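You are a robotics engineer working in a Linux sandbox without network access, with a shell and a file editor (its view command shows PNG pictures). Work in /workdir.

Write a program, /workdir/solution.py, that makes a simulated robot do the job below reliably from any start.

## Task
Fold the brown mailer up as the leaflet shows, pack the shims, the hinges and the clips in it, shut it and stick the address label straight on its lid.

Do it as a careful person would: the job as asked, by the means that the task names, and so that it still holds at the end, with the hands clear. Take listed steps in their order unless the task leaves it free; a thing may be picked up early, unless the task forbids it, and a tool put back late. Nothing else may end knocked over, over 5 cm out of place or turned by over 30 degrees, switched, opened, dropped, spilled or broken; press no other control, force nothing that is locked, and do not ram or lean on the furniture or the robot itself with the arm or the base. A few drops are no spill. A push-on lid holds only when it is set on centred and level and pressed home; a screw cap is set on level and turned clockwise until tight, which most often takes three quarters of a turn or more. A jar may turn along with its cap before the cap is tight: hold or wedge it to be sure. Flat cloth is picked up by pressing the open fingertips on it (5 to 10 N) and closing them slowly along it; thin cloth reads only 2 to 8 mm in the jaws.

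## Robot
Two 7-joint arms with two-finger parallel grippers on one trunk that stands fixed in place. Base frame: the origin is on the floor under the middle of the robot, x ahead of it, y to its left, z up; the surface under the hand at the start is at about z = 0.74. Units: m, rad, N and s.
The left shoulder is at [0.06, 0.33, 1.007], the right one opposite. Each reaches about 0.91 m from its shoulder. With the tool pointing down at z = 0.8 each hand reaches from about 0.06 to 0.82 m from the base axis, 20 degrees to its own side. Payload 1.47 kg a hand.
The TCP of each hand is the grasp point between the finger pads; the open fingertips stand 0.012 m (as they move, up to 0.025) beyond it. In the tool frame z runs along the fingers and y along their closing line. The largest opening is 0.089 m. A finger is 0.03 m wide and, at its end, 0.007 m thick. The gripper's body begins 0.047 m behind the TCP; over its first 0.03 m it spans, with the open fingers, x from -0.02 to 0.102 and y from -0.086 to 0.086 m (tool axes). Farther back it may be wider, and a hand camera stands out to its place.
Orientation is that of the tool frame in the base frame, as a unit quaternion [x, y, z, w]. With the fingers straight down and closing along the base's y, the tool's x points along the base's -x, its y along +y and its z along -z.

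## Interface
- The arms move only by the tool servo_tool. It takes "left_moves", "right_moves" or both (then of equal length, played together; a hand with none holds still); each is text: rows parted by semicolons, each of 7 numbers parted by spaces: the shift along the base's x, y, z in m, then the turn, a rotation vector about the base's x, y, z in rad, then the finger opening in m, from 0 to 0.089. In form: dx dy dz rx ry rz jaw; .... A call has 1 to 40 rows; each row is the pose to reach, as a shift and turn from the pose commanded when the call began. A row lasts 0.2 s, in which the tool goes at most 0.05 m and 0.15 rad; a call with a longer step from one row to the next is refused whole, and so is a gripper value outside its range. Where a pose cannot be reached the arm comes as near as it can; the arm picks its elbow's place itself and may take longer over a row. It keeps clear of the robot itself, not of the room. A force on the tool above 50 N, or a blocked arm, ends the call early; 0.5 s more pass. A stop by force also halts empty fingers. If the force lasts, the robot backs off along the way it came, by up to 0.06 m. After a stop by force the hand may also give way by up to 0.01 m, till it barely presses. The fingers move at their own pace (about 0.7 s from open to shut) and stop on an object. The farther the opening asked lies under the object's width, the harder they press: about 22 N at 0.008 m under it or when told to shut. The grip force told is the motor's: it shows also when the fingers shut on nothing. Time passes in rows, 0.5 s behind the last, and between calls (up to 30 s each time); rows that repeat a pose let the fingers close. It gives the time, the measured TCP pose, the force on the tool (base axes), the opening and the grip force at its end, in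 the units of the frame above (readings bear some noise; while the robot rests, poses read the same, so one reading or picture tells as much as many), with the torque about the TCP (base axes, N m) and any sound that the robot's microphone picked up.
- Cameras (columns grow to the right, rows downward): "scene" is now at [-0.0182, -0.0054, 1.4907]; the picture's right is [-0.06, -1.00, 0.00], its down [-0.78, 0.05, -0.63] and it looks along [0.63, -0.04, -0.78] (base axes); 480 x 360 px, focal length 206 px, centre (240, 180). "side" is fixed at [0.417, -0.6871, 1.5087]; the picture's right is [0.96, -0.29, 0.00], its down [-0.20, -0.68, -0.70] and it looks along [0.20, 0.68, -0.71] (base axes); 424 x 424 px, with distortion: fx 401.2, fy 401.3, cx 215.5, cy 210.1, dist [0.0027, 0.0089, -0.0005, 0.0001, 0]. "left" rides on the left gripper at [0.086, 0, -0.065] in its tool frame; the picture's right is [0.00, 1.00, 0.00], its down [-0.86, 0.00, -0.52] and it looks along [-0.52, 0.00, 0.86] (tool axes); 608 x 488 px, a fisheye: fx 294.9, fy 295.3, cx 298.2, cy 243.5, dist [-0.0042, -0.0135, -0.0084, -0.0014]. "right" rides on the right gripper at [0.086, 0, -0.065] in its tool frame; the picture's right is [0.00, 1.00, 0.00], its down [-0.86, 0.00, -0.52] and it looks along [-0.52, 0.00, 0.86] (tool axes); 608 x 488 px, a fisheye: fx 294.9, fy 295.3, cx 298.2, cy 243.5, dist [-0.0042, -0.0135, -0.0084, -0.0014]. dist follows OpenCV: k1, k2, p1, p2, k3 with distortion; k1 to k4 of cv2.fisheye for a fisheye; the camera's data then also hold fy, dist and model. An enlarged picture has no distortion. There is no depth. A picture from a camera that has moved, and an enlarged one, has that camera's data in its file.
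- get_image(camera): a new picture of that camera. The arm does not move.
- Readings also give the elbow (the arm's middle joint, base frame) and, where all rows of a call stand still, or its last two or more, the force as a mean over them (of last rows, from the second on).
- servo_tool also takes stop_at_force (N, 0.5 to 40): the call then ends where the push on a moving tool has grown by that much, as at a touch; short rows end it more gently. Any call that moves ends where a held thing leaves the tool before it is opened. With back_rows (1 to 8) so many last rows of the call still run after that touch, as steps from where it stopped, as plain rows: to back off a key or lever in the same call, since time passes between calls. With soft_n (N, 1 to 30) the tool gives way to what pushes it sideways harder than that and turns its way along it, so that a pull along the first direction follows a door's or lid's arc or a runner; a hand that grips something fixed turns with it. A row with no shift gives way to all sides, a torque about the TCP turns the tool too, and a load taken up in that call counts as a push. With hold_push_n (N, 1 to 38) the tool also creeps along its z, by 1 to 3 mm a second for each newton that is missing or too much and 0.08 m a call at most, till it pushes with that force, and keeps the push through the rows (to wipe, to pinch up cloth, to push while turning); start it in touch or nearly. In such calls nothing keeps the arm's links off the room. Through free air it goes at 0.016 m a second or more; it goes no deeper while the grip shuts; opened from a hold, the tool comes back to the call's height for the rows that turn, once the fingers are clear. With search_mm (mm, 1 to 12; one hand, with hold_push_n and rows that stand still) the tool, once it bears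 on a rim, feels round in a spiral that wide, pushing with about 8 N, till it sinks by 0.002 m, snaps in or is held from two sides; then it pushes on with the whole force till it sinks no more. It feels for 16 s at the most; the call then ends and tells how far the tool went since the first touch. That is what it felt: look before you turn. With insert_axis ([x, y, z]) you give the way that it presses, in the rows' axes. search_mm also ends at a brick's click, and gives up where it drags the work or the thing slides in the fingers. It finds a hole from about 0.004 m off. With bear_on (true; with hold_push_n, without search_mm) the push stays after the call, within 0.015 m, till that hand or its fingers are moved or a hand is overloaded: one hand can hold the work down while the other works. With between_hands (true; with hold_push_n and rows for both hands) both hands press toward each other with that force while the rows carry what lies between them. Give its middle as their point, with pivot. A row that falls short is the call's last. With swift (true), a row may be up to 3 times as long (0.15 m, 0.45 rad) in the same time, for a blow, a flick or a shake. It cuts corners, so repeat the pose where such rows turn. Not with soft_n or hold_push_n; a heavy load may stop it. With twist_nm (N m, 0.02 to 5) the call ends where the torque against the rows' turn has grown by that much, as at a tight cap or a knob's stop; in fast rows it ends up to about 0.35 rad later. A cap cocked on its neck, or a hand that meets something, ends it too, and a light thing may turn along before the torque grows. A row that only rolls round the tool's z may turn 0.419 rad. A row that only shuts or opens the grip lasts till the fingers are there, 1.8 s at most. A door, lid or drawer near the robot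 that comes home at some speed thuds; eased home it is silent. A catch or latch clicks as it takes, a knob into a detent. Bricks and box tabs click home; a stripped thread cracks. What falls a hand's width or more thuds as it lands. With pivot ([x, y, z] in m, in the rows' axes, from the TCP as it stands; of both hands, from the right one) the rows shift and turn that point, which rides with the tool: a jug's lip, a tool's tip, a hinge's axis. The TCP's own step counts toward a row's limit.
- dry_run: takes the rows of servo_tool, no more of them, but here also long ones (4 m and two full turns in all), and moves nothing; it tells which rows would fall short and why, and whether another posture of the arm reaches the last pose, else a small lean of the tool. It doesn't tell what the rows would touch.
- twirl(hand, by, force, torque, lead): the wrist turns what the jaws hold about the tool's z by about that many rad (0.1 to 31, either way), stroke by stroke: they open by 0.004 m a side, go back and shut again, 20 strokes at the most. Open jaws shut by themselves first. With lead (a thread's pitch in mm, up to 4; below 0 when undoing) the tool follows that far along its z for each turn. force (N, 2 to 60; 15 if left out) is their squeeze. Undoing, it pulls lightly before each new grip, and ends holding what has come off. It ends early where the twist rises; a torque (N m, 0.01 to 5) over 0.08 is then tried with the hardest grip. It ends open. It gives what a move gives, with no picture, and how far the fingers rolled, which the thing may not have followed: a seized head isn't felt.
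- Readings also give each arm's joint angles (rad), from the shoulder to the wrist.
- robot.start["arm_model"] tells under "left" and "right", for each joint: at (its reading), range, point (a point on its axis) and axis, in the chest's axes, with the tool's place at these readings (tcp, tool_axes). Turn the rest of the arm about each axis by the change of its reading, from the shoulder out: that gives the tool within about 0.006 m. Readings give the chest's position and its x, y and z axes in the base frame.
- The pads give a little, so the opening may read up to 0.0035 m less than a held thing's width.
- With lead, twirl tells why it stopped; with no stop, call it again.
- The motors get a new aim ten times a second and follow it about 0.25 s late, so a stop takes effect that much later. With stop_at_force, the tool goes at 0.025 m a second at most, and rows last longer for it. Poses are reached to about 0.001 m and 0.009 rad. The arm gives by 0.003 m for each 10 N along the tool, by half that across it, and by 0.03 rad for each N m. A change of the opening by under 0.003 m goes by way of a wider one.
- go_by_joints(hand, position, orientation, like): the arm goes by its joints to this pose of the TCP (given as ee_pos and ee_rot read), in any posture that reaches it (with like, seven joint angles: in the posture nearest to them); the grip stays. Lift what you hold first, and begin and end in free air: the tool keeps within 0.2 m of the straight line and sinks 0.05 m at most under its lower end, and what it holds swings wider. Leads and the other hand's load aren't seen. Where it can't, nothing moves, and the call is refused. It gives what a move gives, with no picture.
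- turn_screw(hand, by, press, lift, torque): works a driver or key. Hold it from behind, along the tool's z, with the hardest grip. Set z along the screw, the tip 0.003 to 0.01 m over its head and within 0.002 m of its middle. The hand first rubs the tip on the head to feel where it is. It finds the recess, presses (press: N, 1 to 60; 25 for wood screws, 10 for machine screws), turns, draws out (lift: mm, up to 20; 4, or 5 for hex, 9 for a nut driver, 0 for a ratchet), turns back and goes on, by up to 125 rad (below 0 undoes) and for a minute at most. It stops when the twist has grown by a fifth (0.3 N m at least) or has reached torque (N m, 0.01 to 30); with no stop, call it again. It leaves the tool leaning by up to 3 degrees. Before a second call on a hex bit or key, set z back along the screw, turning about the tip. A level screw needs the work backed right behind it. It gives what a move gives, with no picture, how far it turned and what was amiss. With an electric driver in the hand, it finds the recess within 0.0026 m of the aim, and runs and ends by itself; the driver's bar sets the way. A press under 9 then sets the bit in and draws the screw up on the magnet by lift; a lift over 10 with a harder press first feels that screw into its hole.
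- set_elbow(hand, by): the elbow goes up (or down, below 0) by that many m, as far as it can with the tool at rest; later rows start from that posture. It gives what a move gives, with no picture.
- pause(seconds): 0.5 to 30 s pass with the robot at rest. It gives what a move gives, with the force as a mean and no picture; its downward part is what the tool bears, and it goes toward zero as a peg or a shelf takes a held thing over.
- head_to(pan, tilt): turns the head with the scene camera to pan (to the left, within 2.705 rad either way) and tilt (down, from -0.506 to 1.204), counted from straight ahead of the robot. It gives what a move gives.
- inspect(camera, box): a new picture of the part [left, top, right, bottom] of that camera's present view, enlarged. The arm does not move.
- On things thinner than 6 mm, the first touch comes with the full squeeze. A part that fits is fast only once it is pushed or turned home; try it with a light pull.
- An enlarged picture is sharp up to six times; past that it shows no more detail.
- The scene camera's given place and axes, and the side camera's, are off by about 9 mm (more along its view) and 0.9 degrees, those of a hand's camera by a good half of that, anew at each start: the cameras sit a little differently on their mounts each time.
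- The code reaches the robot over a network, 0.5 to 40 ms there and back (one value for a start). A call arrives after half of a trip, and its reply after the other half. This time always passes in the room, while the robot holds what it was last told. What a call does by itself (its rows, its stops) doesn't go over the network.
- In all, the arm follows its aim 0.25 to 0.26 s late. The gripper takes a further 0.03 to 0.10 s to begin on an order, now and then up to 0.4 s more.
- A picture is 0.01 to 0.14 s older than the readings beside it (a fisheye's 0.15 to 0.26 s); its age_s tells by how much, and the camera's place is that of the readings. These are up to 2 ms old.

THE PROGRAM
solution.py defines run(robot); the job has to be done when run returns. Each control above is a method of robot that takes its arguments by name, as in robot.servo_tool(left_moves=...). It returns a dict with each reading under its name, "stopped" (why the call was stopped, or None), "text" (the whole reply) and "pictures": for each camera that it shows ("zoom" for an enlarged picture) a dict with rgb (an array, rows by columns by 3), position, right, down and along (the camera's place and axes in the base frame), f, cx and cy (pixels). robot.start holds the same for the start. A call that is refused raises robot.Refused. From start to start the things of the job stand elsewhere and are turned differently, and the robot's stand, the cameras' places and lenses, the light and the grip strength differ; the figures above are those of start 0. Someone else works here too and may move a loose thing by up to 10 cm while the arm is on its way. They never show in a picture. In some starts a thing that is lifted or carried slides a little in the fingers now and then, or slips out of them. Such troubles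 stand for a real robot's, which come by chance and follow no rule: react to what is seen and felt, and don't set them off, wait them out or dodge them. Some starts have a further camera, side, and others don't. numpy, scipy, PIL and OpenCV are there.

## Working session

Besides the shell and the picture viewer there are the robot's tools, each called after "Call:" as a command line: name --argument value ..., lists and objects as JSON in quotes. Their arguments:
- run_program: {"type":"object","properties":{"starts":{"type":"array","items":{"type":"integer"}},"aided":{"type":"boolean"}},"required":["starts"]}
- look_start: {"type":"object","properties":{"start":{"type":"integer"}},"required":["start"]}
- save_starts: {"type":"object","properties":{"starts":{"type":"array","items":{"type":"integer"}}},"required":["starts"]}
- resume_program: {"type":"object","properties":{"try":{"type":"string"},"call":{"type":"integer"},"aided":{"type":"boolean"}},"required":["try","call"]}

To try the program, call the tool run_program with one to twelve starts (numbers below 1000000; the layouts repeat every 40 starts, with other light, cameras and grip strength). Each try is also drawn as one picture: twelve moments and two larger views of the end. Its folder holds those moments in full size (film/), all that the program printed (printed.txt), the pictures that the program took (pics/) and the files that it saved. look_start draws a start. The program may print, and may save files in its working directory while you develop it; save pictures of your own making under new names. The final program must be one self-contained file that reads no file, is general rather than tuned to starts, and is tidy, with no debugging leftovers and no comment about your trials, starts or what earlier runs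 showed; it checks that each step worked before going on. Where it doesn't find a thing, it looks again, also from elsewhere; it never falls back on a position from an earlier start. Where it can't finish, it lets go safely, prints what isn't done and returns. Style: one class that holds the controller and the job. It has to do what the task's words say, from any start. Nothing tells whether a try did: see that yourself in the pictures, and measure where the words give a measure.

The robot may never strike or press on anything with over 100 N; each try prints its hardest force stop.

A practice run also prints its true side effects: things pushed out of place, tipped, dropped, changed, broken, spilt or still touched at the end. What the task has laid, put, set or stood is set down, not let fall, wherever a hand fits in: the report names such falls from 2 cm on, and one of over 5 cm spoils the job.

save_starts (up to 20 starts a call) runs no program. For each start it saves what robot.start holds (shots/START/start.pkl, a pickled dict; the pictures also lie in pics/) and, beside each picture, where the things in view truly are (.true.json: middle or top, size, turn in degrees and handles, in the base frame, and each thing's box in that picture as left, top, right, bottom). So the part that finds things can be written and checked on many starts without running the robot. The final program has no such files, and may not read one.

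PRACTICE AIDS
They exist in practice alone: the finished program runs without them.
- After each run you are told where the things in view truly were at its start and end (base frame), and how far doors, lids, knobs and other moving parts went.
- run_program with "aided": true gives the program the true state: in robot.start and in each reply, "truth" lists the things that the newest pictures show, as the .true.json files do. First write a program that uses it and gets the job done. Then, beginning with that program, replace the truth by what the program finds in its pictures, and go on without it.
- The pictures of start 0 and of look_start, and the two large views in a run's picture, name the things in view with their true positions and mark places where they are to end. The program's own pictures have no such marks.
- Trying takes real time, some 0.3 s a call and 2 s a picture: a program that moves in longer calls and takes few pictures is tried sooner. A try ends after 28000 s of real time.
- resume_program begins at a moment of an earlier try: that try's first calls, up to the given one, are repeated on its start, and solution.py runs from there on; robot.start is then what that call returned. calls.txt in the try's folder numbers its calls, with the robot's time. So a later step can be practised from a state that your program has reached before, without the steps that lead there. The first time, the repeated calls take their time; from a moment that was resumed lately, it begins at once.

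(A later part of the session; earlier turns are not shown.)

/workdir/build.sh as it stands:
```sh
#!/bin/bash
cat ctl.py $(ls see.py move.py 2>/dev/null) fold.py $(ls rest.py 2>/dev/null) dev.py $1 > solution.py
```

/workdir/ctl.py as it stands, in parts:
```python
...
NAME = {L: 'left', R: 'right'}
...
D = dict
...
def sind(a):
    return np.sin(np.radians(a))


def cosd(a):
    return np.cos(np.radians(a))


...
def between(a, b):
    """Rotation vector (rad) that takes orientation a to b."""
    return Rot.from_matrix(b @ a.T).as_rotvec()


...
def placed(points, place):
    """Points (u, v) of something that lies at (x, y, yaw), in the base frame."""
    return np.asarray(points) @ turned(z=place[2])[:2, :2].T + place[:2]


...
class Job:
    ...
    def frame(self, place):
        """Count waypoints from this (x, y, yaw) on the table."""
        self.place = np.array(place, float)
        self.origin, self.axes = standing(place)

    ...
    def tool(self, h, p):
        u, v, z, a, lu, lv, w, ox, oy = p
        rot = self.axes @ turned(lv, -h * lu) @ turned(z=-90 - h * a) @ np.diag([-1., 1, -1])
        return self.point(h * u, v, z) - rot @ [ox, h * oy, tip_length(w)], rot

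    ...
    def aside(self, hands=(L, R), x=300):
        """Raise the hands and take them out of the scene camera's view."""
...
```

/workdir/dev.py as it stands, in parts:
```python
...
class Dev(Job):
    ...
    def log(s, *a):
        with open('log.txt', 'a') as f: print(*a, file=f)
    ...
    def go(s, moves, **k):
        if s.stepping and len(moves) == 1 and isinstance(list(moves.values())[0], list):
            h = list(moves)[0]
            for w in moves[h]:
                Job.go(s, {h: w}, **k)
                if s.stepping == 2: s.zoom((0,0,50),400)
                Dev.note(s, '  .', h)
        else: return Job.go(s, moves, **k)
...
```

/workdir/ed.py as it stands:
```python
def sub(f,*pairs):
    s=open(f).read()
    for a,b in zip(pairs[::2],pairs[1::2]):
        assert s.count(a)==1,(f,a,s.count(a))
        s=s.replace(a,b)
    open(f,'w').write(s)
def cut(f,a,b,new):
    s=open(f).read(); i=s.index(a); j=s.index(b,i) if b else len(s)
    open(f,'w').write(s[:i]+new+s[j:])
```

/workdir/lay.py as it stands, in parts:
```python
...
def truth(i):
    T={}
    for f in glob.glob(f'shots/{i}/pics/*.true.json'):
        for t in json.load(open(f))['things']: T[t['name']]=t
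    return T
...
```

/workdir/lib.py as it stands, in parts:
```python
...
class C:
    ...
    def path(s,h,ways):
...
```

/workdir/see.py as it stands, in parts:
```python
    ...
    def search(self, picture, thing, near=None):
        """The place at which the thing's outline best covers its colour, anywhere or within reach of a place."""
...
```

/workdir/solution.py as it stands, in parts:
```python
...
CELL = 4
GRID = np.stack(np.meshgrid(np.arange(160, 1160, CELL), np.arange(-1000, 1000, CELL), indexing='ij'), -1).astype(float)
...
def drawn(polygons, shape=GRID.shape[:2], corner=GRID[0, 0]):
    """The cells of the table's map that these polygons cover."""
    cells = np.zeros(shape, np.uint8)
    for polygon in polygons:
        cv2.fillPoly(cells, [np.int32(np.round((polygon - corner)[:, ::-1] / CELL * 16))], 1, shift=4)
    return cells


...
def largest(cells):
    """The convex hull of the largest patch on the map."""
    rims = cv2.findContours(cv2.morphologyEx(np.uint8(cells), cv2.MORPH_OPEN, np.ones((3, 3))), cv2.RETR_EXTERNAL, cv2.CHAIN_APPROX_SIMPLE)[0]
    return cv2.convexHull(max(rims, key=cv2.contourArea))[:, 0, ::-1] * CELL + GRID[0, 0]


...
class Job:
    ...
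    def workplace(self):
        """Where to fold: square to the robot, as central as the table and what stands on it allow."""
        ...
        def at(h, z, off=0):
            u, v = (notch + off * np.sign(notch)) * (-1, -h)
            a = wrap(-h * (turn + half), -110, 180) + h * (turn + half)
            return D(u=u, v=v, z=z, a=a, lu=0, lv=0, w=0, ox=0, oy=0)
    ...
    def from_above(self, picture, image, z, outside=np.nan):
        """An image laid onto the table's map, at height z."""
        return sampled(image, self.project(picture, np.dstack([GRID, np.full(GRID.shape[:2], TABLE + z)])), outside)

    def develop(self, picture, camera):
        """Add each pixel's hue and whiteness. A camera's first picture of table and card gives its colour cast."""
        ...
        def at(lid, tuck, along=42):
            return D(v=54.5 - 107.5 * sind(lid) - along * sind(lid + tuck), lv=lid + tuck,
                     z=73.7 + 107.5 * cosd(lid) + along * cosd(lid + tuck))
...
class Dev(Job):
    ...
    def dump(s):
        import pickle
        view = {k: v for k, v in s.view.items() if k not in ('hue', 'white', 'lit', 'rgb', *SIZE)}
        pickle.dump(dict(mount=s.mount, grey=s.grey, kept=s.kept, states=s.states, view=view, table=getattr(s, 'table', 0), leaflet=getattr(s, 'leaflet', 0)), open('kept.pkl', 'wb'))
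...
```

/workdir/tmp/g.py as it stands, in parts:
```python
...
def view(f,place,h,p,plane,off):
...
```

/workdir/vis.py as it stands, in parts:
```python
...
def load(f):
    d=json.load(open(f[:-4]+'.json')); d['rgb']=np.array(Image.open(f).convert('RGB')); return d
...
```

Call:
run_program --starts '[43,75,78,12]' --aided true

```text
start 43: the program ran to its end; ended at 37 s after 38 calls; force stops 0; side effects: none; picture: runs/084_start43/film.png
truly, at the start (base frame, m): brown mailer middle [0.559, 0.029, 0.741], turned -80.0 degrees; shims middle [0.611, 0.321, 0.748], turned -8.0 degrees; brown mailer inside top [0.563, 0.03, 0.743], turned -80.0 degrees; hinges middle [0.791, 0.336, 0.748], turned -179.0 degrees; clips middle [0.714, 0.448, 0.748], turned -28.0 degrees; address label middle [0.493, -0.356, 0.815], turned -121.0 degrees; brown mailer right front ear middle [0.49, -0.104, 0.741], turned to -0.0 degrees (shut 90.0, open 0.0); brown mailer front wall middle [0.469, 0.014, 0.741], turned to 0.0 degrees (shut 90.0, open 0.0); brown mailer right outer wall middle [0.582, -0.103, 0.741], turned to -0.0 degrees (shut 90.0, open 0.0); brown mailer right wall top middle [0.588, -0.142, 0.741], turned to 0.0 degrees (shut 90.0, open 0.0); brown mailer right inner wall middle [0.595, -0.18, 0.741], turned to 0.0 degrees (shut 90.0, open 0.0); brown mailer left front ear middle [0.45, 0.132, 0.741], turned to -0.0 degrees (shut 90.0, open 0.0); brown mailer left inner wall middle [0.523, 0.239, 0.741], turned to 0.0 degrees (shut 90.0, open 0.0); brown mailer right back ear middle [0.668, -0.074, 0.741], turned to 0.0 degrees (shut 90.0, open 0.0); brown mailer left wall top middle [0.53, 0.201, 0.741], turned to 0.0 degrees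 (shut 90.0, open 0.0); brown mailer back wall middle [0.649, 0.045, 0.741], turned to -0.0 degrees (shut 90.0, open 0.0)
truly, at the end (base frame, m): brown mailer middle [0.559, 0.029, 0.741], turned -80.0 degrees; shims middle [0.611, 0.321, 0.748], turned -8.0 degrees; brown mailer inside top [0.563, 0.03, 0.743], turned -80.0 degrees; hinges middle [0.791, 0.336, 0.748], turned -179.0 degrees; clips middle [0.714, 0.448, 0.748], turned -28.0 degrees; address label middle [0.493, -0.356, 0.815], turned -121.0 degrees; label feeder middle [0.534, -0.381, 0.777], turned -121.0 degrees; brown mailer right inner wall middle [0.595, -0.18, 0.741], turned to 0.0 degrees (shut 90.0, open 0.0); brown mailer right wall top middle [0.588, -0.142, 0.741], turned to 0.0 degrees (shut 90.0, open 0.0); brown mailer right front ear middle [0.49, -0.104, 0.741], turned to -0.0 degrees (shut 90.0, open 0.0); brown mailer right outer wall middle [0.582, -0.103, 0.741], turned to -0.0 degrees (shut 90.0, open 0.0); brown mailer right back ear middle [0.668, -0.074, 0.741], turned to 0.0 degrees (shut 90.0, open 0.0); brown mailer front wall middle [0.469, 0.014, 0.741], turned to 0.0 degrees (shut 90.0, open 0.0); brown mailer right lid wing middle [0.756, -0.053, 0.741], turned to 0.0 degrees (shut 90.0, open 0.0)
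truly, parts that move: brown mailer right front ear turns from 90 (shut) to 0 (open) degrees: -0 at the start, -0 to -0 on the way, -0 at the end; brown mailer front wall turns from 90 (shut) to 0 (open) degrees: 0 at the start, 0 to 0 on the way, 0 at the end; brown mailer right outer wall turns from 90 (shut) to 0 (open) degrees: -0 at the start, -0 to -0 on the way, -0 at the end; brown mailer right wall top turns from 90 (shut) to 0 (open) degrees: 0 at the start, 0 to 0 on the way, 0 at the end; brown mailer right inner wall turns from 90 (shut) to 0 (open) degrees: 0 at the start, 0 to 0 on the way, 0 at the end; brown mailer left front ear turns from 90 (shut) to 0 (open) degrees: -0 at the start, -0 to -0 on the way, -0 at the end; brown mailer left inner wall turns from 90 (shut) to 0 (open) degrees: 0 at the start, 0 to 0 on the way, 0 at the end; brown mailer right back ear turns from 90 (shut) to 0 (open) degrees: 0 at the start, 0 to 0 on the way, 0 at the end

start 75: the program ran to its end; ended at 38 s after 38 calls; force stops 0; side effects: none; picture: runs/084_start75/film.png
truly, at the start (base frame, m): brown mailer middle [0.453, -0.132, 0.741], turned -108.0 degrees; shims middle [0.509, 0.185, 0.748], turned 56.0 degrees; brown mailer inside top [0.457, -0.133, 0.743], turned -108.0 degrees; hinges middle [0.761, 0.027, 0.748], turned -170.0 degrees; clips middle [0.627, 0.085, 0.748], turned 72.0 degrees; address label middle [0.554, -0.652, 0.815], turned -96.0 degrees; brown mailer right inner wall middle [0.388, -0.334, 0.741], turned to 0.0 degrees (shut 90.0, open 0.0); brown mailer right wall top middle [0.4, -0.298, 0.741], turned to 0.0 degrees (shut 90.0, open 0.0); brown mailer right outer wall middle [0.412, -0.26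, 0.741], turned to -0.0 degrees (shut 90.0, open 0.0); brown mailer right back ear middle [0.503, -0.274, 0.741], turned to 0.0 degrees (shut 90.0, open 0.0); brown mailer left inner wall middle [0.518, 0.07, 0.741], turned to 0.0 degrees (shut 90.0, open 0.0); brown mailer left wall top middle [0.506, 0.034, 0.741], turned to 0.0 degrees (shut 90.0, open 0.0); brown mailer left front ear middle [0.404, 0.009, 0.741], turned to -0.0 degrees (shut 90.0, open 0.0); brown mailer right front ear middle [0.331, -0.219, 0.741], turned to -0.0 degrees (shut 90.0, open 0.0); brown mailer left outer wall middle [0.494, -0.004, 0.741], turned to -0.0 degrees (shut 90.0, open 0.0); brown mailer right lid wing middle [0.591, -0.296, 0.741], turned to 0.0 degrees (shut 90.0, open 0.0)
truly, at the end (base frame, m): brown mailer middle [0.453, -0.132, 0.741], turned -108.0 degrees; shims middle [0.509, 0.185, 0.748], turned 56.0 degrees; brown mailer inside top [0.457, -0.133, 0.743], turned -108.0 degrees; hinges middle [0.761, 0.027, 0.748], turned -170.0 degrees; clips middle [0.627, 0.085, 0.748], turned 72.0 degrees; address label middle [0.554, -0.652, 0.815], turned -96.0 degrees; label feeder middle [0.602, -0.657, 0.777], turned -96.0 degrees; brown mailer right lid wing middle [0.591, -0.296, 0.741], turned to 0.0 degrees (shut 90.0, open 0.0); brown mailer right inner wall middle [0.388, -0.334, 0.741], turned to 0.0 degrees (shut 90.0, open 0.0); brown mailer right back ear middle [0.503, -0.274, 0.741], turned to 0.0 degrees (shut 90.0, open 0.0); brown mailer right wall top middle [0.4, -0.298, 0.741], turned to 0.0 degrees (shut 90.0, open 0.0); brown mailer right outer wall middle [0.412, -0.26, 0.741], turned to -0.0 degrees (shut 90.0, open 0.0)
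truly, parts that move: brown mailer right inner wall turns from 90 (shut) to 0 (open) degrees: 0 at the start, 0 to 0 on the way, 0 at the end; brown mailer right wall top turns from 90 (shut) to 0 (open) degrees: 0 at the start, 0 to 0 on the way, 0 at the end; brown mailer right outer wall turns from 90 (shut) to 0 (open) degrees: -0 at the start, -0 to -0 on the way, -0 at the end; brown mailer right back ear turns from 90 (shut) to 0 (open) degrees: 0 at the start, 0 to 0 on the way, 0 at the end; brown mailer left inner wall turns from 90 (shut) to 0 (open) degrees: 0 at the start, 0 to 0 on the way, 0 at the end; brown mailer left wall top turns from 90 (shut) to 0 (open) degrees: 0 at the start, 0 to 0 on the way, 0 at the end; brown mailer left front ear turns from 90 (shut) to 0 (open) degrees: -0 at the start, -0 to -0 on the way, -0 at the end; brown mailer right front ear turns from 90 (shut) to 0 (open) degrees: -0 at the start, -0 to -0 on the way, -0 at the end

start 78: the program ran to its end; ended at 37 s after 38 calls; force stops 0; side effects: none; picture: runs/084_start78/film.png
truly, at the start (base frame, m): brown mailer middle [0.526, -0.04, 0.741], turned -42.0 degrees; shims middle [0.52, 0.428, 0.748], turned -48.0 degrees; brown mailer inside top [0.529, -0.037, 0.743], turned -42.0 degrees; hinges middle [0.808, 0.237, 0.748], turned 78.0 degrees; clips middle [0.707, 0.327, 0.748], turned -107.0 degrees; address label middle [0.501, -0.403, 0.815], turned -89.0 degrees; brown mailer front wall middle [0.465, -0.108, 0.741], turned to 0.0 degrees (shut 90.0, open 0.0); brown mailer left front ear middle [0.377, -0.027, 0.741], turned to -0.0 degrees (shut 90.0, open 0.0); brown mailer right front ear middle [0.555, -0.187,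 0.741], turned to -0.0 degrees (shut 90.0, open 0.0); brown mailer left outer wall middle [0.426, 0.05, 0.741], turned to -0.0 degrees (shut 90.0, open 0.0); brown mailer right outer wall middle [0.626, -0.13, 0.741], turned to -0.0 degrees (shut 90.0, open 0.0); brown mailer left wall top middle [0.397, 0.076, 0.741], turned to -0.0 degrees (shut 90.0, open 0.0); brown mailer back wall middle [0.587, 0.028, 0.741], turned to -0.0 degrees (shut 90.0, open 0.0); brown mailer right wall top middle [0.655, -0.157, 0.741], turned to 0.0 degrees (shut 90.0, open 0.0); brown mailer left inner wall middle [0.368, 0.102, 0.741], turned to -0.0 degrees (shut 90.0, open 0.0); brown mailer left back ear middle [0.497, 0.107, 0.741], turned to 0.0 degrees (shut 90.0, open 0.0)
truly, at the end (base frame, m): brown mailer middle [0.526, -0.04, 0.741], turned -42.0 degrees; shims middle [0.52, 0.428, 0.748], turned -48.0 degrees; brown mailer inside top [0.529, -0.037, 0.743], turned -42.0 degrees; hinges middle [0.808, 0.237, 0.748], turned 78.0 degrees; clips middle [0.707, 0.327, 0.748], turned -107.0 degrees; address label middle [0.501, -0.403, 0.815], turned -89.0 degrees; label feeder middle [0.549, -0.402, 0.777], turned -89.0 degrees; brown mailer right front ear middle [0.555, -0.187, 0.741], turned to -0.0 degrees (shut 90.0, open 0.0); brown mailer right inner wall middle [0.684, -0.183, 0.741], turned to 0.0 degrees (shut 90.0, open 0.0); brown mailer right wall top middle [0.655, -0.157, 0.741], turned to 0.0 degrees (shut 90.0, open 0.0); brown mailer front wall middle [0.465, -0.108, 0.741], turned to 0.0 degrees (shut 90.0, open 0.0); brown mailer right outer wall middle [0.626, -0.13, 0.741], turned to -0.0 degrees (shut 90.0, open 0.0); brown mailer right back ear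 middle [0.675, -0.053, 0.741], turned to 0.0 degrees (shut 90.0, open 0.0); brown mailer left front ear middle [0.377, -0.027, 0.741], turned to -0.0 degrees (shut 90.0, open 0.0)
truly, parts that move: brown mailer front wall turns from 90 (shut) to 0 (open) degrees: 0 at the start, 0 to 0 on the way, 0 at the end; brown mailer left front ear turns from 90 (shut) to 0 (open) degrees: -0 at the start, -0 to -0 on the way, -0 at the end; brown mailer right front ear turns from 90 (shut) to 0 (open) degrees: -0 at the start, -0 to -0 on the way, -0 at the end; brown mailer left outer wall turns from 90 (shut) to 0 (open) degrees: -0 at the start, -0 to -0 on the way, -0 at the end; brown mailer right outer wall turns from 90 (shut) to 0 (open) degrees: -0 at the start, -0 to -0 on the way, -0 at the end; brown mailer left wall top turns from 90 (shut) to 0 (open) degrees: -0 at the start, -0 to -0 on the way, -0 at the end; brown mailer back wall turns from 90 (shut) to 0 (open) degrees: -0 at the start, -0 to -0 on the way, -0 at the end; brown mailer right wall top turns from 90 (shut) to 0 (open) degrees: 0 at the start, 0 to 0 on the way, 0 at the end

start 12: the program ran to its end; ended at 36 s after 38 calls; force stops 0; side effects: none; picture: runs/084_start12/film.png
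truly, at the start (base frame, m): brown mailer middle [0.557, -0.055, 0.741], turned -177.0 degrees; shims middle [0.524, 0.346, 0.748], turned -174.0 degrees; brown mailer inside top [0.557, -0.059, 0.743], turned -177.0 degrees; hinges middle [0.6, 0.251, 0.748], turned 27.0 degrees; clips middle [0.443, 0.169, 0.748], turned -5.0 degrees; address label middle [0.374, -0.389, 0.815], turned -89.0 degrees; brown mailer right back ear middle [0.442, -0.152, 0.741], turned to 0.0 degrees (shut 90.0, open 0.0); brown mailer right lid wing middle [0.453, -0.242, 0.741], turned to 0.0 degrees (shut 90.0, open 0.0); brown mailer right outer wall middle [0.422, -0.062, 0.741], turned to -0.0 degrees (shut 90.0, open 0.0); brown mailer right wall top middle [0.383, -0.064, 0.741], turned to -0.0 degrees (shut 90.0, open 0.0); label feeder middle [0.422, -0.388, 0.777], turned -89.0 degrees; brown mailer right inner wall middle [0.344, -0.067, 0.741], turned to -0.0 degrees (shut 90.0, open 0.0); brown mailer back wall middle [0.561, -0.147, 0.741], turned to -0.0 degrees (shut 90.0, open 0.0); brown mailer lid middle [0.566, -0.236, 0.741], turned to -0.0 degrees (shut 90.0, open 0.0); brown mailer tuck flap middle [0.571, -0.323, 0.741], turned to -0.0 degrees (shut 90.0, open 0.0); brown mailer right front ear middle [0.432, 0.028, 0.741], turned to -0.0 degrees (shut 90.0, open 0.0)
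truly, at the end (base frame, m): brown mailer middle [0.557, -0.055, 0.741], turned -177.0 degrees; shims middle [0.524, 0.346, 0.748], turned -174.0 degrees; brown mailer inside top [0.557, -0.059, 0.743], turned -177.0 degrees; hinges middle [0.6, 0.251, 0.748], turned 27.0 degrees; clips middle [0.443, 0.169, 0.748], turned -5.0 degrees; address label middle [0.374, -0.389, 0.815], turned -89.0 degrees; label feeder middle [0.422, -0.388, 0.777], turned -89.0 degrees; brown mailer right lid wing middle [0.453, -0.242, 0.741], turned to 0.0 degrees (shut 90.0, open 0.0); brown mailer tuck flap middle [0.571, -0.323, 0.741], turned to -0.0 degrees (shut 90.0, open 0.0); brown mailer lid middle [0.566, -0.236, 0.741], turned to -0.0 degrees (shut 90.0, open 0.0); brown mailer right back ear middle [0.442, -0.152, 0.741], turned to 0.0 degrees (shut 90.0, open 0.0); brown mailer back wall middle [0.561, -0.147, 0.741], turned to -0.0 degrees (shut 90.0, open 0.0); brown mailer right inner wall middle [0.344, -0.067, 0.741], turned to -0.0 degrees (shut 90.0, open 0.0); brown mailer right wall top middle [0.383, -0.064, 0.741], turned to -0.0 degrees (shut 90.0, open 0.0); brown mailer right outer wall middle [0.422, -0.062, 0.741], turned to -0.0 degrees (shut 90.0, open 0.0); brown mailer left lid wing middle [0.68, -0.23, 0.741], turned to 0.0 degrees (shut 90.0, open 0.0)
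truly, parts that move: brown mailer right back ear turns from 90 (shut) to 0 (open) degrees: 0 at the start, 0 to 0 on the way, 0 at the end; brown mailer right lid wing turns from 90 (shut) to 0 (open) degrees: 0 at the start, 0 to 0 on the way, 0 at the end; brown mailer right outer wall turns from 90 (shut) to 0 (open) degrees: -0 at the start, -0 to -0 on the way, -0 at the end; brown mailer right wall top turns from 90 (shut) to 0 (open) degrees: -0 at the start, -0 to -0 on the way, -0 at the end; brown mailer right inner wall turns from 90 (shut) to 0 (open) degrees: -0 at the start, -0 to -0 on the way, -0 at the end; brown mailer back wall turns from 90 (shut) to 0 (open) degrees: -0 at the start, -0 to -0 on the way, -0 at the end; brown mailer lid turns from 90 (shut) to 0 (open) degrees: -0 at the start, -0 to -0 on the way, -0 at the end; brown mailer tuck flap turns from 90 (shut) to 0 (open) degrees: -0 at the start, -0 to -0 on the way, -0 at the end
```

```bash
cd /workdir; grep -v "^   see" runs/084_start43/log.txt | cut -c1-700; for s in 75 78 12; do grep -v "^   see" runs/084_start$s/log.txt | grep -v "^0 " | cut -c1-150; done
```

```text
## seen call 27
workplace [500.  40. -85.] label [ 493. -355. -121.] side 70
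[0.201, -0.002, -0.26, 2.304, 0.0, 0.84, 0.485]
0 {'stopped': None, 'text': 'right hand would fall short: row 1, 2, 3, 4, 5, 6 (row 1: joint 4, 7 at its end (1 is at the shoulder); short by 0.02 m and 0.384 rad; another posture of the arm reaches the last pose)', 'right hand would fall short': 'row 1, 2, 3, 4, 5, 6 (row 1: joint 4, 7 at its end (1 is at the shoulder); short by 0.02 m and 0.384 rad; another posture of the arm reaches the last pose)', 'pictures': {}}
10 right hand would fall short: row 1, 2, 3, 4, 5, 6 (row 1: joint 4, 7 at its end (1 is at the shoulder); short by 0.019 m and 0.332 rad; another posture of the arm reaches the last pose)
20 right hand would fall short: row 1, 2, 3, 4, 5, 6, 7, 8 (row 1: the arm would meet the robot's body; short by 0.014 m and 0.227 rad; another posture of the arm reaches the last pose)
30 right hand would fall short: row 1, 2, 5, 6, 7, 8 (row 1: the arm would meet the robot's body; short by 0.005 m and 0.087 rad; another posture of the arm reaches the last pose)
40 right hand would fall short: row 1, 8 (row 1: the arm would meet the robot's body; short by 0.009 m and 0.14 rad; another posture of the arm reaches the last pose)
50 right hand would fall short: row 2 (row 2: the arm would meet the robot's body; short by 0.02 m and 0.0 rad; another posture of the arm reaches the last pose)
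60 every row is in reach
70 every row is in reach
80 every row is in reach
90 every row is in reach
## seen call 27
workplace [490. -70. -90.] label [ 554. -652.  -96.] side 0
[-0.026, 0.59, -0.691, 1.623, 0.408, 1.084, -0.728]
10 right hand would fall short: row 5, 6, 7, 8 (row 5: joint 5 at its end (1 is at the shoulder); short by 0.16 m and 0.035 rad; another posture of th
20 right hand would fall short: row 5, 6, 7, 8 (row 5: joint 5 at its end (1 is at the shoulder); short by 0.079 m and 0.017 rad; another posture of t
30 every row is in reach
40 every row is in reach
50 every row is in reach
60 every row is in reach
70 every row is in reach
80 right hand would fall short: row 1, 2, 3, 4 (row 1: the arm is stretched; short by 0.032 m and 0.384 rad; another posture of the arm reaches the la
90 right hand would fall short: row 1, 2, 3, 4, 5 (row 1: the arm is stretched; short by 0.045 m and 0.559 rad; another posture of the arm reaches the
## seen call 27
workplace [490.   0. -90.] label [ 502. -404.  -89.] side 25
[0.297, 0.056, -0.461, 2.241, 0.03, 0.855, -0.208]
10 right hand would fall short: row 5, 6, 7, 8 (row 5: joint 5, 7 at its end (1 is at the shoulder); short by 0.142 m and 0.017 rad; another posture o
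20 right hand would fall short: row 5, 6, 7, 8 (row 5: joint 2, 6 at its end (1 is at the shoulder); short by 0.11 m and 0.0 rad; another posture of t
30 right hand would fall short: row 8 (row 8: joint 1, 6 at its end (1 is at the shoulder); short by 0.005 m and 0.035 rad; another posture of the arm
40 every row is in reach
50 every row is in reach
60 every row is in reach
70 every row is in reach
80 every row is in reach
90 every row is in reach
## seen call 27
workplace [490.  10. -89.] label [ 373. -390.  -89.] side 50
[0.195, -0.417, -0.386, 2.686, -0.208, 0.86, -0.04]
10 right hand would fall short: row 1, 2, 3, 4, 5, 6, 7, 8 (row 1: joint 4 at its end (1 is at the shoulder); short by 0.026 m and 0.471 rad; another 
20 right hand would fall short: row 5, 6, 7, 8 (row 5: the arm would meet the robot's body; short by 0.391 m and 0.0 rad; another posture of the arm r
30 right hand would fall short: row 5, 6, 7, 8 (row 5: the arm would meet the robot's body; short by 0.361 m and 0.0 rad; another posture of the arm r
40 right hand would fall short: row 5, 6, 7, 8 (row 5: the arm would meet the robot's body; short by 0.253 m and 0.0 rad; another posture of the arm r
50 every row is in reach
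60 every row is in reach
70 every row is in reach
80 every row is in reach
90 every row is in reach
```

```bash
cd /workdir && cat > tmp/w5.py <<'EOF'
import sys; sys.path.insert(0,'.')
exec(open('solution.py').read().split('class Counted')[0])
import pickle, lay
out=[]
for i in range(40):
    class Rb: start=pickle.load(open('shots/%d/start.pkl'%i,'rb'))
    s=Job(Rb); t=lay.truth(i).get('address label')
    if not t: print(i,'no label'); continue
    s.at['label']=pl=np.array([1000*t['centre'][0],1000*t['centre'][1],t['yaw']])
    s.view=s.develop(Rb.start['pictures']['scene'],'scene')
    hue = s.from_above(s.view, cv2.blur(s.view['hue'], (3, 3)), 0)
    s.table = drawn([largest((abs(hue) < 0.06).all(-1))])
    try: s.leaflet = drawn([largest(s.table & (s.from_above(s.view, s.view['white'], 0) > 0.3))]); w=s.workplace()
    except Exception as e: w=np.array([490,max(0,pl[1]+400),-90])
    right = s.table.any(0).argmax() * CELL + GRID[0, 0, 1]
    out.append((i,*pl.round().astype(int).tolist(),int(right),*w.round().astype(int).tolist()))
print(out); pickle.dump(out,open('tmp/lab.pkl','wb'))
EOF
python3 tmp/w5.py; python3 - <<'EOF'
import pickle,glob,numpy as np
for f in sorted(glob.glob('/workdir/runs/08[234]*/kept.pkl')):
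    k=pickle.load(open(f,'rb'))
    st=[s for s in k['states'].values() if 'label' in s['at']]
    if st and np.ndim(k['table']): print(f.split('/')[3], st[0]['at']['label'].round(), k['table'].any(0).argmax()*4-1000, end=' | ')
EOF
```

```text
[(0, 646, -402, -117, -760, 490, 0, -90), (1, 498, -496, -91, -816, 490, 0, -90), (2, 549, -426, -71, -696, 490, 0, -90), (3, 493, -356, -121, -660, 490, 44, -90), (4, 690, -441, -97, -416, 490, 0, -90), (5, 569, -427, -93, -724, 490, 0, -90), (6, 624, -383, -55, -684, 490, 20, -88), (7, 441, -369, -125, -16, 490, 31, -90), (8, 475, -381, -125, -712, 490, 19, -90), (9, 488, -428, -65, -684, 480, 40, -85), (10, 673, -361, -105, -120, 490, 39, -90), (11, 627, -329, -89, -1000, 480, 40, -85), (12, 374, -389, -89, -856, 480, 30, -86), (13, 392, -488, -98, -964, 490, 0, -90), (14, 431, -406, -88, -872, 480, 30, -86), (15, 381, -502, -82, -852, 490, 0, -90), (16, 445, -421, -89, -144, 490, 0, -90), (17, 516, -319, -89, -1000, 510, 90, -80), (18, 473, -404, -70, -636, 470, 90, -79), (19, 628, -415, -99, -1000, 480, 30, -86), (20, 451, -438, -119, -732, 460, 60, -83), (21, 549, -431, -59, -684, 490, 20, -88), (22, 481, -375, -110, -916, 490, 30, -86), (23, 499, -362, -84, -1000, 490, 38, -90), (24, 523, -455, -87, -208, 490, 0, -90), (25, 581, -380, -107, -960, 490, 0, -90), (26, 494, -514, -53, -232, 490, 0, -90), (27, 426, -426, -115, -684, 490, 0, -90), (28, 527, -366, -89, -1000, 490, 34, -90), (29, 426, -371, -121, -712, 490, 30, -86), (30, 591, -350, -67, -632, 490, 50, -90), (31, 675, -265, -98, -604, 510, 90, -80), (32, 543, -395, -73, -176, 490, 5, -90), (33, 534, -422, -95, -224, 490, 0, -90), (34, 536, -357, -79, -584, 480, 50, -84), (35, 554, -652, -96, -1000, 490, -80, -90), (36, 592, -443, -118, -704, 490, 0, -90), (37, 505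, -478, -93, -780, 490, 0, -90), (38, 501, -403, -89, -644, 480, 30, -86), (39, 442, -398, -60, -892, 490, 50, -84)]
082_start41 [ 499. -497.  -91.] -796 | 082_start42 [ 550. -428.  -71.] -704 | 082_start43 [ 492. -355. -121.] -648 | 082_start44 [ 691. -441.  -97.] -696 | 082_start46 [ 624. -383.  -56.] -696 | 082_start47 [ 439. -369. -126.] -648 | 082_start53 [ 392. -488.  -98.] -800 | 082_start57 [ 518. -320.  -90.] -600 | 082_start73 [ 535. -424.  -95.] -700 | 083_start41 [ 499. -497.  -91.] -796 | 083_start43 [ 492. -355. -121.] -648 | 083_start44 [ 691. -441.  -97.] -696 | 083_start46 [ 624. -383.  -56.] -696 | 083_start47 [ 439. -369. -126.] -648 | 083_start49 [ 489. -429.  -64.] -696 | 083_start52 [ 374. -390.  -89.] -696 | 083_start57 [ 518. -320.  -90.] -600 | 083_start75 [ 554. -653.  -96.] -896 | 084_start12 [ 373. -390.  -89.] -700 | 084_start43 [ 493. -355. -121.] -648 | 084_start75 [ 554. -652.  -96.] -896 | 084_start78 [ 502. -404.  -89.] -648 | 
```

```bash
cd /workdir && python3 - <<'EOF'
import pickle
L=pickle.load(open('tmp/lab.pkl','rb'))
open('e6.py','w').write('''

LAB = %r
def run(robot):
    s = Dev(robot); s.only = 1
    def dry(h, poses):
        p0, r0 = s.cmd[h]
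        text = '; '.join(' '.join('%%.5f' %% x for x in [*(p - p0) / 1000, *between(r0, rot), 0.03]) for p, rot in poses)
        return s.robot.dry_run(**{NAME[h] + '_moves': text})['text']
    s.aside()
    for i, x, y, yaw, right, *w in LAB:
        s.aside((R,))
        s.at['label'] = np.array([x, y, yaw], float); s.at['mailer'] = np.array(w, float)
        s.frame(s.at['label'])
        s.go({R: [D(u=0, v=0, z=170, a=0, lu=0, lv=0, w=89, ox=0, oy=0), D(z=130)]})
        out = []
        for side in range(0, 91, 10):
            def grip(back, z, lean=75, shift=0):
                return [32 + shift + (back - 2) * sind(side), -20 - 12 * sind(side) ** 2 - back * cosd(side), z, 90 - side, -lean * sind(side), lean * cosd(side), 0, 0, 0]
            s.frame(s.at['label']); P = [s.tool(R, g) for g in (grip(45, 150), grip(45, 90), grip(0, 77), grip(0, 140))]
            s.frame(s.at['mailer']); P += [s.tool(R, g) for g in (grip(0, 140, 75, 20), grip(0, 87, 65, 20), grip(35, 130, 45, 20), [52, -20, 190, 90 - side, 0, 0, 0, 0, 0])]
            m = re.search(r'row (\\d+)', dry(R, P))
            wy = placed(np.array([32 + 265 * sind(side), -25 - 265 * cosd(side)]), s.at['label'])[1] - y + 245
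            out.append((m.group(1) if m else '.') + ('!' if wy < 30 else '?' if wy < 70 else ' '))
        s.log('%%2d' %% i, ''.join(out), x, y, yaw)
''' % L)
EOF
./build.sh e6.py
```

```text
(no output)
```

Call:
run_program --starts '[35]' --aided true

```text
start 35: the program ran to its end; ended at 259 s after 520 calls; force stops 0; side effects: none; picture: runs/085_start35/film.png
truly, at the start (base frame, m): brown mailer middle [0.453, -0.132, 0.741], turned -108.0 degrees; shims middle [0.509, 0.185, 0.748], turned 56.0 degrees; brown mailer inside top [0.457, -0.133, 0.743], turned -108.0 degrees; hinges middle [0.761, 0.027, 0.748], turned -170.0 degrees; clips middle [0.627, 0.085, 0.748], turned 72.0 degrees; address label middle [0.554, -0.652, 0.815], turned -96.0 degrees; brown mailer right inner wall middle [0.388, -0.334, 0.741], turned to 0.0 degrees (shut 90.0, open 0.0); brown mailer right wall top middle [0.4, -0.298, 0.741], turned to 0.0 degrees (shut 90.0, open 0.0); brown mailer right outer wall middle [0.412, -0.26, 0.741], turned to -0.0 degrees (shut 90.0, open 0.0); brown mailer right back ear middle [0.503, -0.274, 0.741], turned to 0.0 degrees (shut 90.0, open 0.0); brown mailer right front ear middle [0.331, -0.219, 0.741], turned to -0.0 degrees (shut 90.0, open 0.0); brown mailer right lid wing middle [0.591, -0.296, 0.741], turned to 0.0 degrees (shut 90.0, open 0.0); brown mailer back wall middle [0.541, -0.16, 0.741], turned to -0.0 degrees (shut 90.0, open 0.0); brown mailer front wall middle [0.366, -0.104, 0.741], turned to 0.0 degrees (shut 90.0, open 0.0); brown mailer lid middle [0.626, -0.187, 0.741], turned to -0.0 degrees (shut 90.0, open 0.0); brown mailer tuck flap middle [0.708, -0.214, 0.741], turned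 to -0.0 degrees (shut 90.0, open 0.0)
truly, at the end (base frame, m): brown mailer middle [0.453, -0.132, 0.741], turned -108.0 degrees; shims middle [0.509, 0.185, 0.748], turned 56.0 degrees; brown mailer inside top [0.457, -0.133, 0.743], turned -108.0 degrees; hinges middle [0.761, 0.027, 0.748], turned -170.0 degrees; clips middle [0.627, 0.085, 0.748], turned 72.0 degrees; address label middle [0.554, -0.652, 0.815], turned -96.0 degrees; brown mailer right inner wall middle [0.388, -0.334, 0.741], turned to 0.0 degrees (shut 90.0, open 0.0); brown mailer right wall top middle [0.4, -0.298, 0.741], turned to 0.0 degrees (shut 90.0, open 0.0); brown mailer right back ear middle [0.503, -0.274, 0.741], turned to 0.0 degrees (shut 90.0, open 0.0); brown mailer right outer wall middle [0.412, -0.26, 0.741], turned to -0.0 degrees (shut 90.0, open 0.0); brown mailer right lid wing middle [0.591, -0.296, 0.741], turned to 0.0 degrees (shut 90.0, open 0.0); brown mailer right front ear middle [0.331, -0.219, 0.741], turned to -0.0 degrees (shut 90.0, open 0.0); brown mailer back wall middle [0.541, -0.16, 0.741], turned to -0.0 degrees (shut 90.0, open 0.0); brown mailer lid middle [0.626, -0.187, 0.741], turned to -0.0 degrees (shut 90.0, open 0.0); label feeder middle [0.602, -0.657, 0.777], turned -96.0 degrees; brown mailer front wall middle [0.366, -0.104, 0.741], turned to 0.0 degrees (shut 90.0, open 0.0)
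truly, parts that move: brown mailer right inner wall turns from 90 (shut) to 0 (open) degrees: 0 at the start, 0 to 0 on the way, 0 at the end; brown mailer right wall top turns from 90 (shut) to 0 (open) degrees: 0 at the start, 0 to 0 on the way, 0 at the end; brown mailer right outer wall turns from 90 (shut) to 0 (open) degrees: -0 at the start, -0 to -0 on the way, -0 at the end; brown mailer right back ear turns from 90 (shut) to 0 (open) degrees: 0 at the start, 0 to 0 on the way, 0 at the end; brown mailer right front ear turns from 90 (shut) to 0 (open) degrees: -0 at the start, -0 to -0 on the way, -0 at the end; brown mailer right lid wing turns from 90 (shut) to 0 (open) degrees: 0 at the start, 0 to 0 on the way, 0 at the end; brown mailer back wall turns from 90 (shut) to 0 (open) degrees: -0 at the start, -0 to -0 on the way, -0 at the end; brown mailer front wall turns from 90 (shut) to 0 (open) degrees: 0 at the start, 0 to 0 on the way, 0 at the end
```

```bash
cd /workdir; cat runs/085*/log.txt | cut -c1-120
```

```text
 0 . . . . . . . .?.!.! 646 -402 -117
 1 5 5 5 5 .?.!.!.!.!.! 498 -496 -91
 2 5 5 5?5!.!.!.!.!.!1! 549 -426 -71
 3 1 1 1 1 1 . . .?.?.! 493 -356 -121
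 4 . . . . . .?.!.!.!2! 690 -441 -97
 5 . . . . .?.!.!.!.!.! 569 -427 -93
 6 .?.!.!.!.!.!2!1!1!1! 624 -383 -55
 7 1 1 1 1 1 1 5 . .?.! 441 -369 -125
 8 1 1 1 1 . . . . .?.! 475 -381 -125
 9 5 5?5!5!.!.!.!.!.!.! 488 -428 -65
10 . . . . . .?.?.!.!.! 673 -361 -105
11 . . . . .?.!.!.!.!.! 627 -329 -89
12 1 1 5 5 5?.!.!.!.!.! 374 -389 -89
13 1 5 5 5 8 .?.!.!.!.! 392 -488 -98
14 1 2 5 8 .?.!.!.!.!.! 431 -406 -88
15 5 5 5 5?8!.!.!.!.!.! 381 -502 -82
16 5 5 5 8 .?.!.!.!.!.! 445 -421 -89
17 5 5 8 8 .?.!.!.!.!.! 516 -319 -89
18 5 5 8?8!.!.!.!.!.!.! 473 -404 -70
19 . . . . . .?.!.!.!.! 628 -415 -99
20 1 1 1 3 5 . . .?.!.! 451 -438 -119
21 5?5?5!.!.!.!.!2!1!1! 549 -431 -59
22 1 1 2 3 . . .?.!.!.! 481 -375 -110
23 5 5 5 8?8!.!.!.!.!.! 499 -362 -84
24 5 5 5 5?.?.!.!.!.!.! 523 -455 -87
25 . . . . . . .?.!.!.! 581 -380 -107
26 5?5!5!5!.!.!1!1!1!1! 494 -514 -53
27 1 1 1 1 5 . . .?.!.! 426 -426 -115
28 5 5 5 8 8?.!.!.!.!.! 527 -366 -89
29 1 1 1 1 1 1 . .?.?.! 426 -371 -121
30 . .?.!.!.!.!.!.!.!1! 591 -350 -67
31 8 8 . . . .?.!.!.!.! 675 -265 -98
32 5 5 5?5!.!.!.!.!.!.! 543 -395 -73
33 5 5 5 8 .?.!.!.!.!.! 534 -422 -95
34 5 5 5 5?.!.!.!.!.!.! 536 -357 -79
35 5 5 5 . .?.?.!.!1!1! 554 -652 -96
36 . . . . . . . .?.!.! 592 -443 -118
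37 5 5 5 5 .?.!.!.!.!.! 505 -478 -93
38 5 5 5 8 .?.!.!.!.!.! 501 -403 -89
39 5 5?8!8!.!.!.!.!.!.! 442 -398 -60
```

```bash
cd /workdir && python3 - <<'EOF'
from ed import *
sub('e6.py', "for side in range(0, 91, 10):", "for side in range(0, 61, 10):",
"grip(0, 77), grip(0, 140))]", "grip(0, 77), grip(0, 140), up)]",
"            s.frame(s.at['label']); P =", "            up = [32, -20, 220, 90 - side, 0, 0, 0, 0, 0]\n            s.frame(s.at['label']); P =",
"(grip(0, 140, 75, 20), grip(0, 87, 65, 20), grip(35, 130, 45, 20), [52, -20, 190, 90 - side, 0, 0, 0, 0, 0])", "(up, grip(0, 140, 65, 20), grip(0, 87, 65, 20), grip(35, 130, 45, 20))",
"        s.aside((R,))\n", "        if i in (0, 4, 5, 10, 11, 19, 25, 36, 31, 3, 7, 8, 20, 22, 27, 29): continue\n        s.aside((R,))\n",
"m = re.search(r'row (\\d+)', dry(R, P))", "m = re.search(r'row (\\d+): (.{22}).*?short by ([\\d.]+) m and ([\\d.]+)', dry(R, P))",
"(m.group(1) if m else '.')", "('%s %s %s/%s' % m.groups() if m else '.')", "''.join(out)", "' | '.join(out).replace('the arm would meet the', 'body').replace(' at its end', '').replace('0.', '.')")
EOF
./build.sh e6.py; grep -A12 "## stick" runs/082_start57/log.txt | cut -c1-200
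```

```text
## stick_label call 338
   see label 0.94 [516, -320, -89] err 0.2 -0.6 -0.4
   ! ['the right forearm leant on something, up to 44 N', 'hardest press of base, trunk or arm so far: 43 N'] stopped in row 12 (right hand): the arm was blocked; the commanded pos 
['guarded:1284', 'work:1184', 'f:1308', 'stick_label:1048', 'take_label:1032', 'go:1258', 'go:225', 'play:267'] RuntimeError('a move was cut short: stopped in row 12 (right hand): the arm was blocked;
FAIL t525 l 676.8 -29.0 200.5 8 -0 0 F[0,0,0] J[-0.5,1.1,0.5] b(-410,-7 y21 t0) label [-1, 0, 75] y0 t0
FAIL t525 r 58.3 -48.8 147.9 26 -59 33 F[0,0,0] J[0.2,0.7,-0.4] b(-410,-7 y21 t0) label [-1, 0, 75] y0 t0
```

Call:
run_program --starts '[35]' --aided true

```text
start 35: the program ran to its end; ended at 150 s after 240 calls; force stops 0; side effects: none; picture: runs/086_start35/film.png
truly, at the start (base frame, m): brown mailer middle [0.453, -0.132, 0.741], turned -108.0 degrees; shims middle [0.509, 0.185, 0.748], turned 56.0 degrees; brown mailer inside top [0.457, -0.133, 0.743], turned -108.0 degrees; hinges middle [0.761, 0.027, 0.748], turned -170.0 degrees; clips middle [0.627, 0.085, 0.748], turned 72.0 degrees; address label middle [0.554, -0.652, 0.815], turned -96.0 degrees; brown mailer right inner wall middle [0.388, -0.334, 0.741], turned to 0.0 degrees (shut 90.0, open 0.0); brown mailer right wall top middle [0.4, -0.298, 0.741], turned to 0.0 degrees (shut 90.0, open 0.0); brown mailer right outer wall middle [0.412, -0.26, 0.741], turned to -0.0 degrees (shut 90.0, open 0.0); brown mailer right back ear middle [0.503, -0.274, 0.741], turned to 0.0 degrees (shut 90.0, open 0.0); brown mailer right front ear middle [0.331, -0.219, 0.741], turned to -0.0 degrees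 (shut 90.0, open 0.0); brown mailer right lid wing middle [0.591, -0.296, 0.741], turned to 0.0 degrees (shut 90.0, open 0.0); brown mailer back wall middle [0.541, -0.16, 0.741], turned to -0.0 degrees (shut 90.0, open 0.0); brown mailer front wall middle [0.366, -0.104, 0.741], turned to 0.0 degrees (shut 90.0, open 0.0); brown mailer lid middle [0.626, -0.187, 0.741], turned to -0.0 degrees (shut 90.0, open 0.0); brown mailer tuck flap middle [0.708, -0.214, 0.741], turned to -0.0 degrees (shut 90.0, open 0.0)
truly, at the end (base frame, m): brown mailer middle [0.453, -0.132, 0.741], turned -108.0 degrees; shims middle [0.509, 0.185, 0.748], turned 56.0 degrees; brown mailer inside top [0.457, -0.133, 0.743], turned -108.0 degrees; hinges middle [0.761, 0.027, 0.748], turned -170.0 degrees; clips middle [0.627, 0.085, 0.748], turned 72.0 degrees; address label middle [0.554, -0.652, 0.815], turned -96.0 degrees; brown mailer right inner wall middle [0.388, -0.334, 0.741], turned to 0.0 degrees (shut 90.0, open 0.0); brown mailer right wall top middle [0.4, -0.298, 0.741], turned to 0.0 degrees (shut 90.0, open 0.0); brown mailer right back ear middle [0.503, -0.274, 0.741], turned to 0.0 degrees (shut 90.0, open 0.0); brown mailer right outer wall middle [0.412, -0.26, 0.741], turned to -0.0 degrees (shut 90.0, open 0.0); brown mailer right lid wing middle [0.591, -0.296, 0.741], turned to 0.0 degrees (shut 90.0, open 0.0); brown mailer right front ear middle [0.331, -0.219, 0.741], turned to -0.0 degrees (shut 90.0, open 0.0); brown mailer back wall middle [0.541, -0.16, 0.741], turned to -0.0 degrees (shut 90.0, open 0.0); brown mailer lid middle [0.626, -0.187, 0.741], turned to -0.0 degrees (shut 90.0, open 0.0); label feeder middle [0.602, -0.657, 0.777], turned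 -96.0 degrees; brown mailer front wall middle [0.366, -0.104, 0.741], turned to 0.0 degrees (shut 90.0, open 0.0)
truly, parts that move: brown mailer right inner wall turns from 90 (shut) to 0 (open) degrees: 0 at the start, 0 to 0 on the way, 0 at the end; brown mailer right wall top turns from 90 (shut) to 0 (open) degrees: 0 at the start, 0 to 0 on the way, 0 at the end; brown mailer right outer wall turns from 90 (shut) to 0 (open) degrees: -0 at the start, -0 to -0 on the way, -0 at the end; brown mailer right back ear turns from 90 (shut) to 0 (open) degrees: 0 at the start, 0 to 0 on the way, 0 at the end; brown mailer right front ear turns from 90 (shut) to 0 (open) degrees: -0 at the start, -0 to -0 on the way, -0 at the end; brown mailer right lid wing turns from 90 (shut) to 0 (open) degrees: 0 at the start, 0 to 0 on the way, 0 at the end; brown mailer back wall turns from 90 (shut) to 0 (open) degrees: -0 at the start, -0 to -0 on the way, -0 at the end; brown mailer front wall turns from 90 (shut) to 0 (open) degrees: 0 at the start, 0 to 0 on the way, 0 at the end
```

```bash
cd /workdir; cat runs/086*/log.txt | cut -c1-220
```

```text
 1 .  | .  | .  | .  | .? | .! | .! 498 -496 -91
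 2 .  | .  | .? | .! | .! | .! | .! 549 -426 -71
 6 .? | .! | .! | .! | .! | .! | 2 the arm is stretched;  .05/.0! 624 -383 -55
 9 .  | .? | .! | .! | .! | .! | .! 488 -428 -65
12 1 joint 4 (1  .039/.803  | 1 joint 4 (1  .025/.471  | .  | .  | .? | .! | .! 374 -389 -89
13 1 body .013/.262  | 7 body .032/.367  | .  | .  | .  | .? | .! 392 -488 -98
14 1 body .015/.297  | 2 body .058/.035  | .  | .  | .? | .! | .! 431 -406 -88
15 .  | .  | .  | .? | .! | .! | .! 381 -502 -82
16 .  | 7 body .011/.122  | .  | .  | .? | .! | .! 445 -421 -89
17 .  | .  | .  | .  | .? | .! | .! 516 -319 -89
18 .  | .  | .? | .! | .! | .! | .! 473 -404 -70
21 .? | .? | .! | .! | .! | .! | .! 549 -431 -59
23 .  | .  | .  | .? | .! | .! | .! 499 -362 -84
24 .  | .  | .  | .? | .? | .! | .! 523 -455 -87
26 .? | .! | .! | .! | .! | .! | 1 the arm is stretched;  .011/.14! 494 -514 -53
28 .  | .  | .  | .  | .? | .! | .! 527 -366 -89
30 .  | .? | .! | .! | .! | .! | .! 591 -350 -67
32 .  | .  | .? | .! | .! | .! | .! 543 -395 -73
33 .  | .  | .  | .  | .? | .! | .! 534 -422 -95
34 .  | .  | .  | .? | .! | .! | .! 536 -357 -79
35 .  | .  | .  | .  | .? | .? | .! 554 -652 -96
37 .  | .  | .  | .  | .? | .! | .! 505 -478 -93
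38 .  | .  | .  | .  | .? | .! | .! 501 -403 -89
39 .  | .? | .! | .! | .! | .! | .! 442 -398 -60
```

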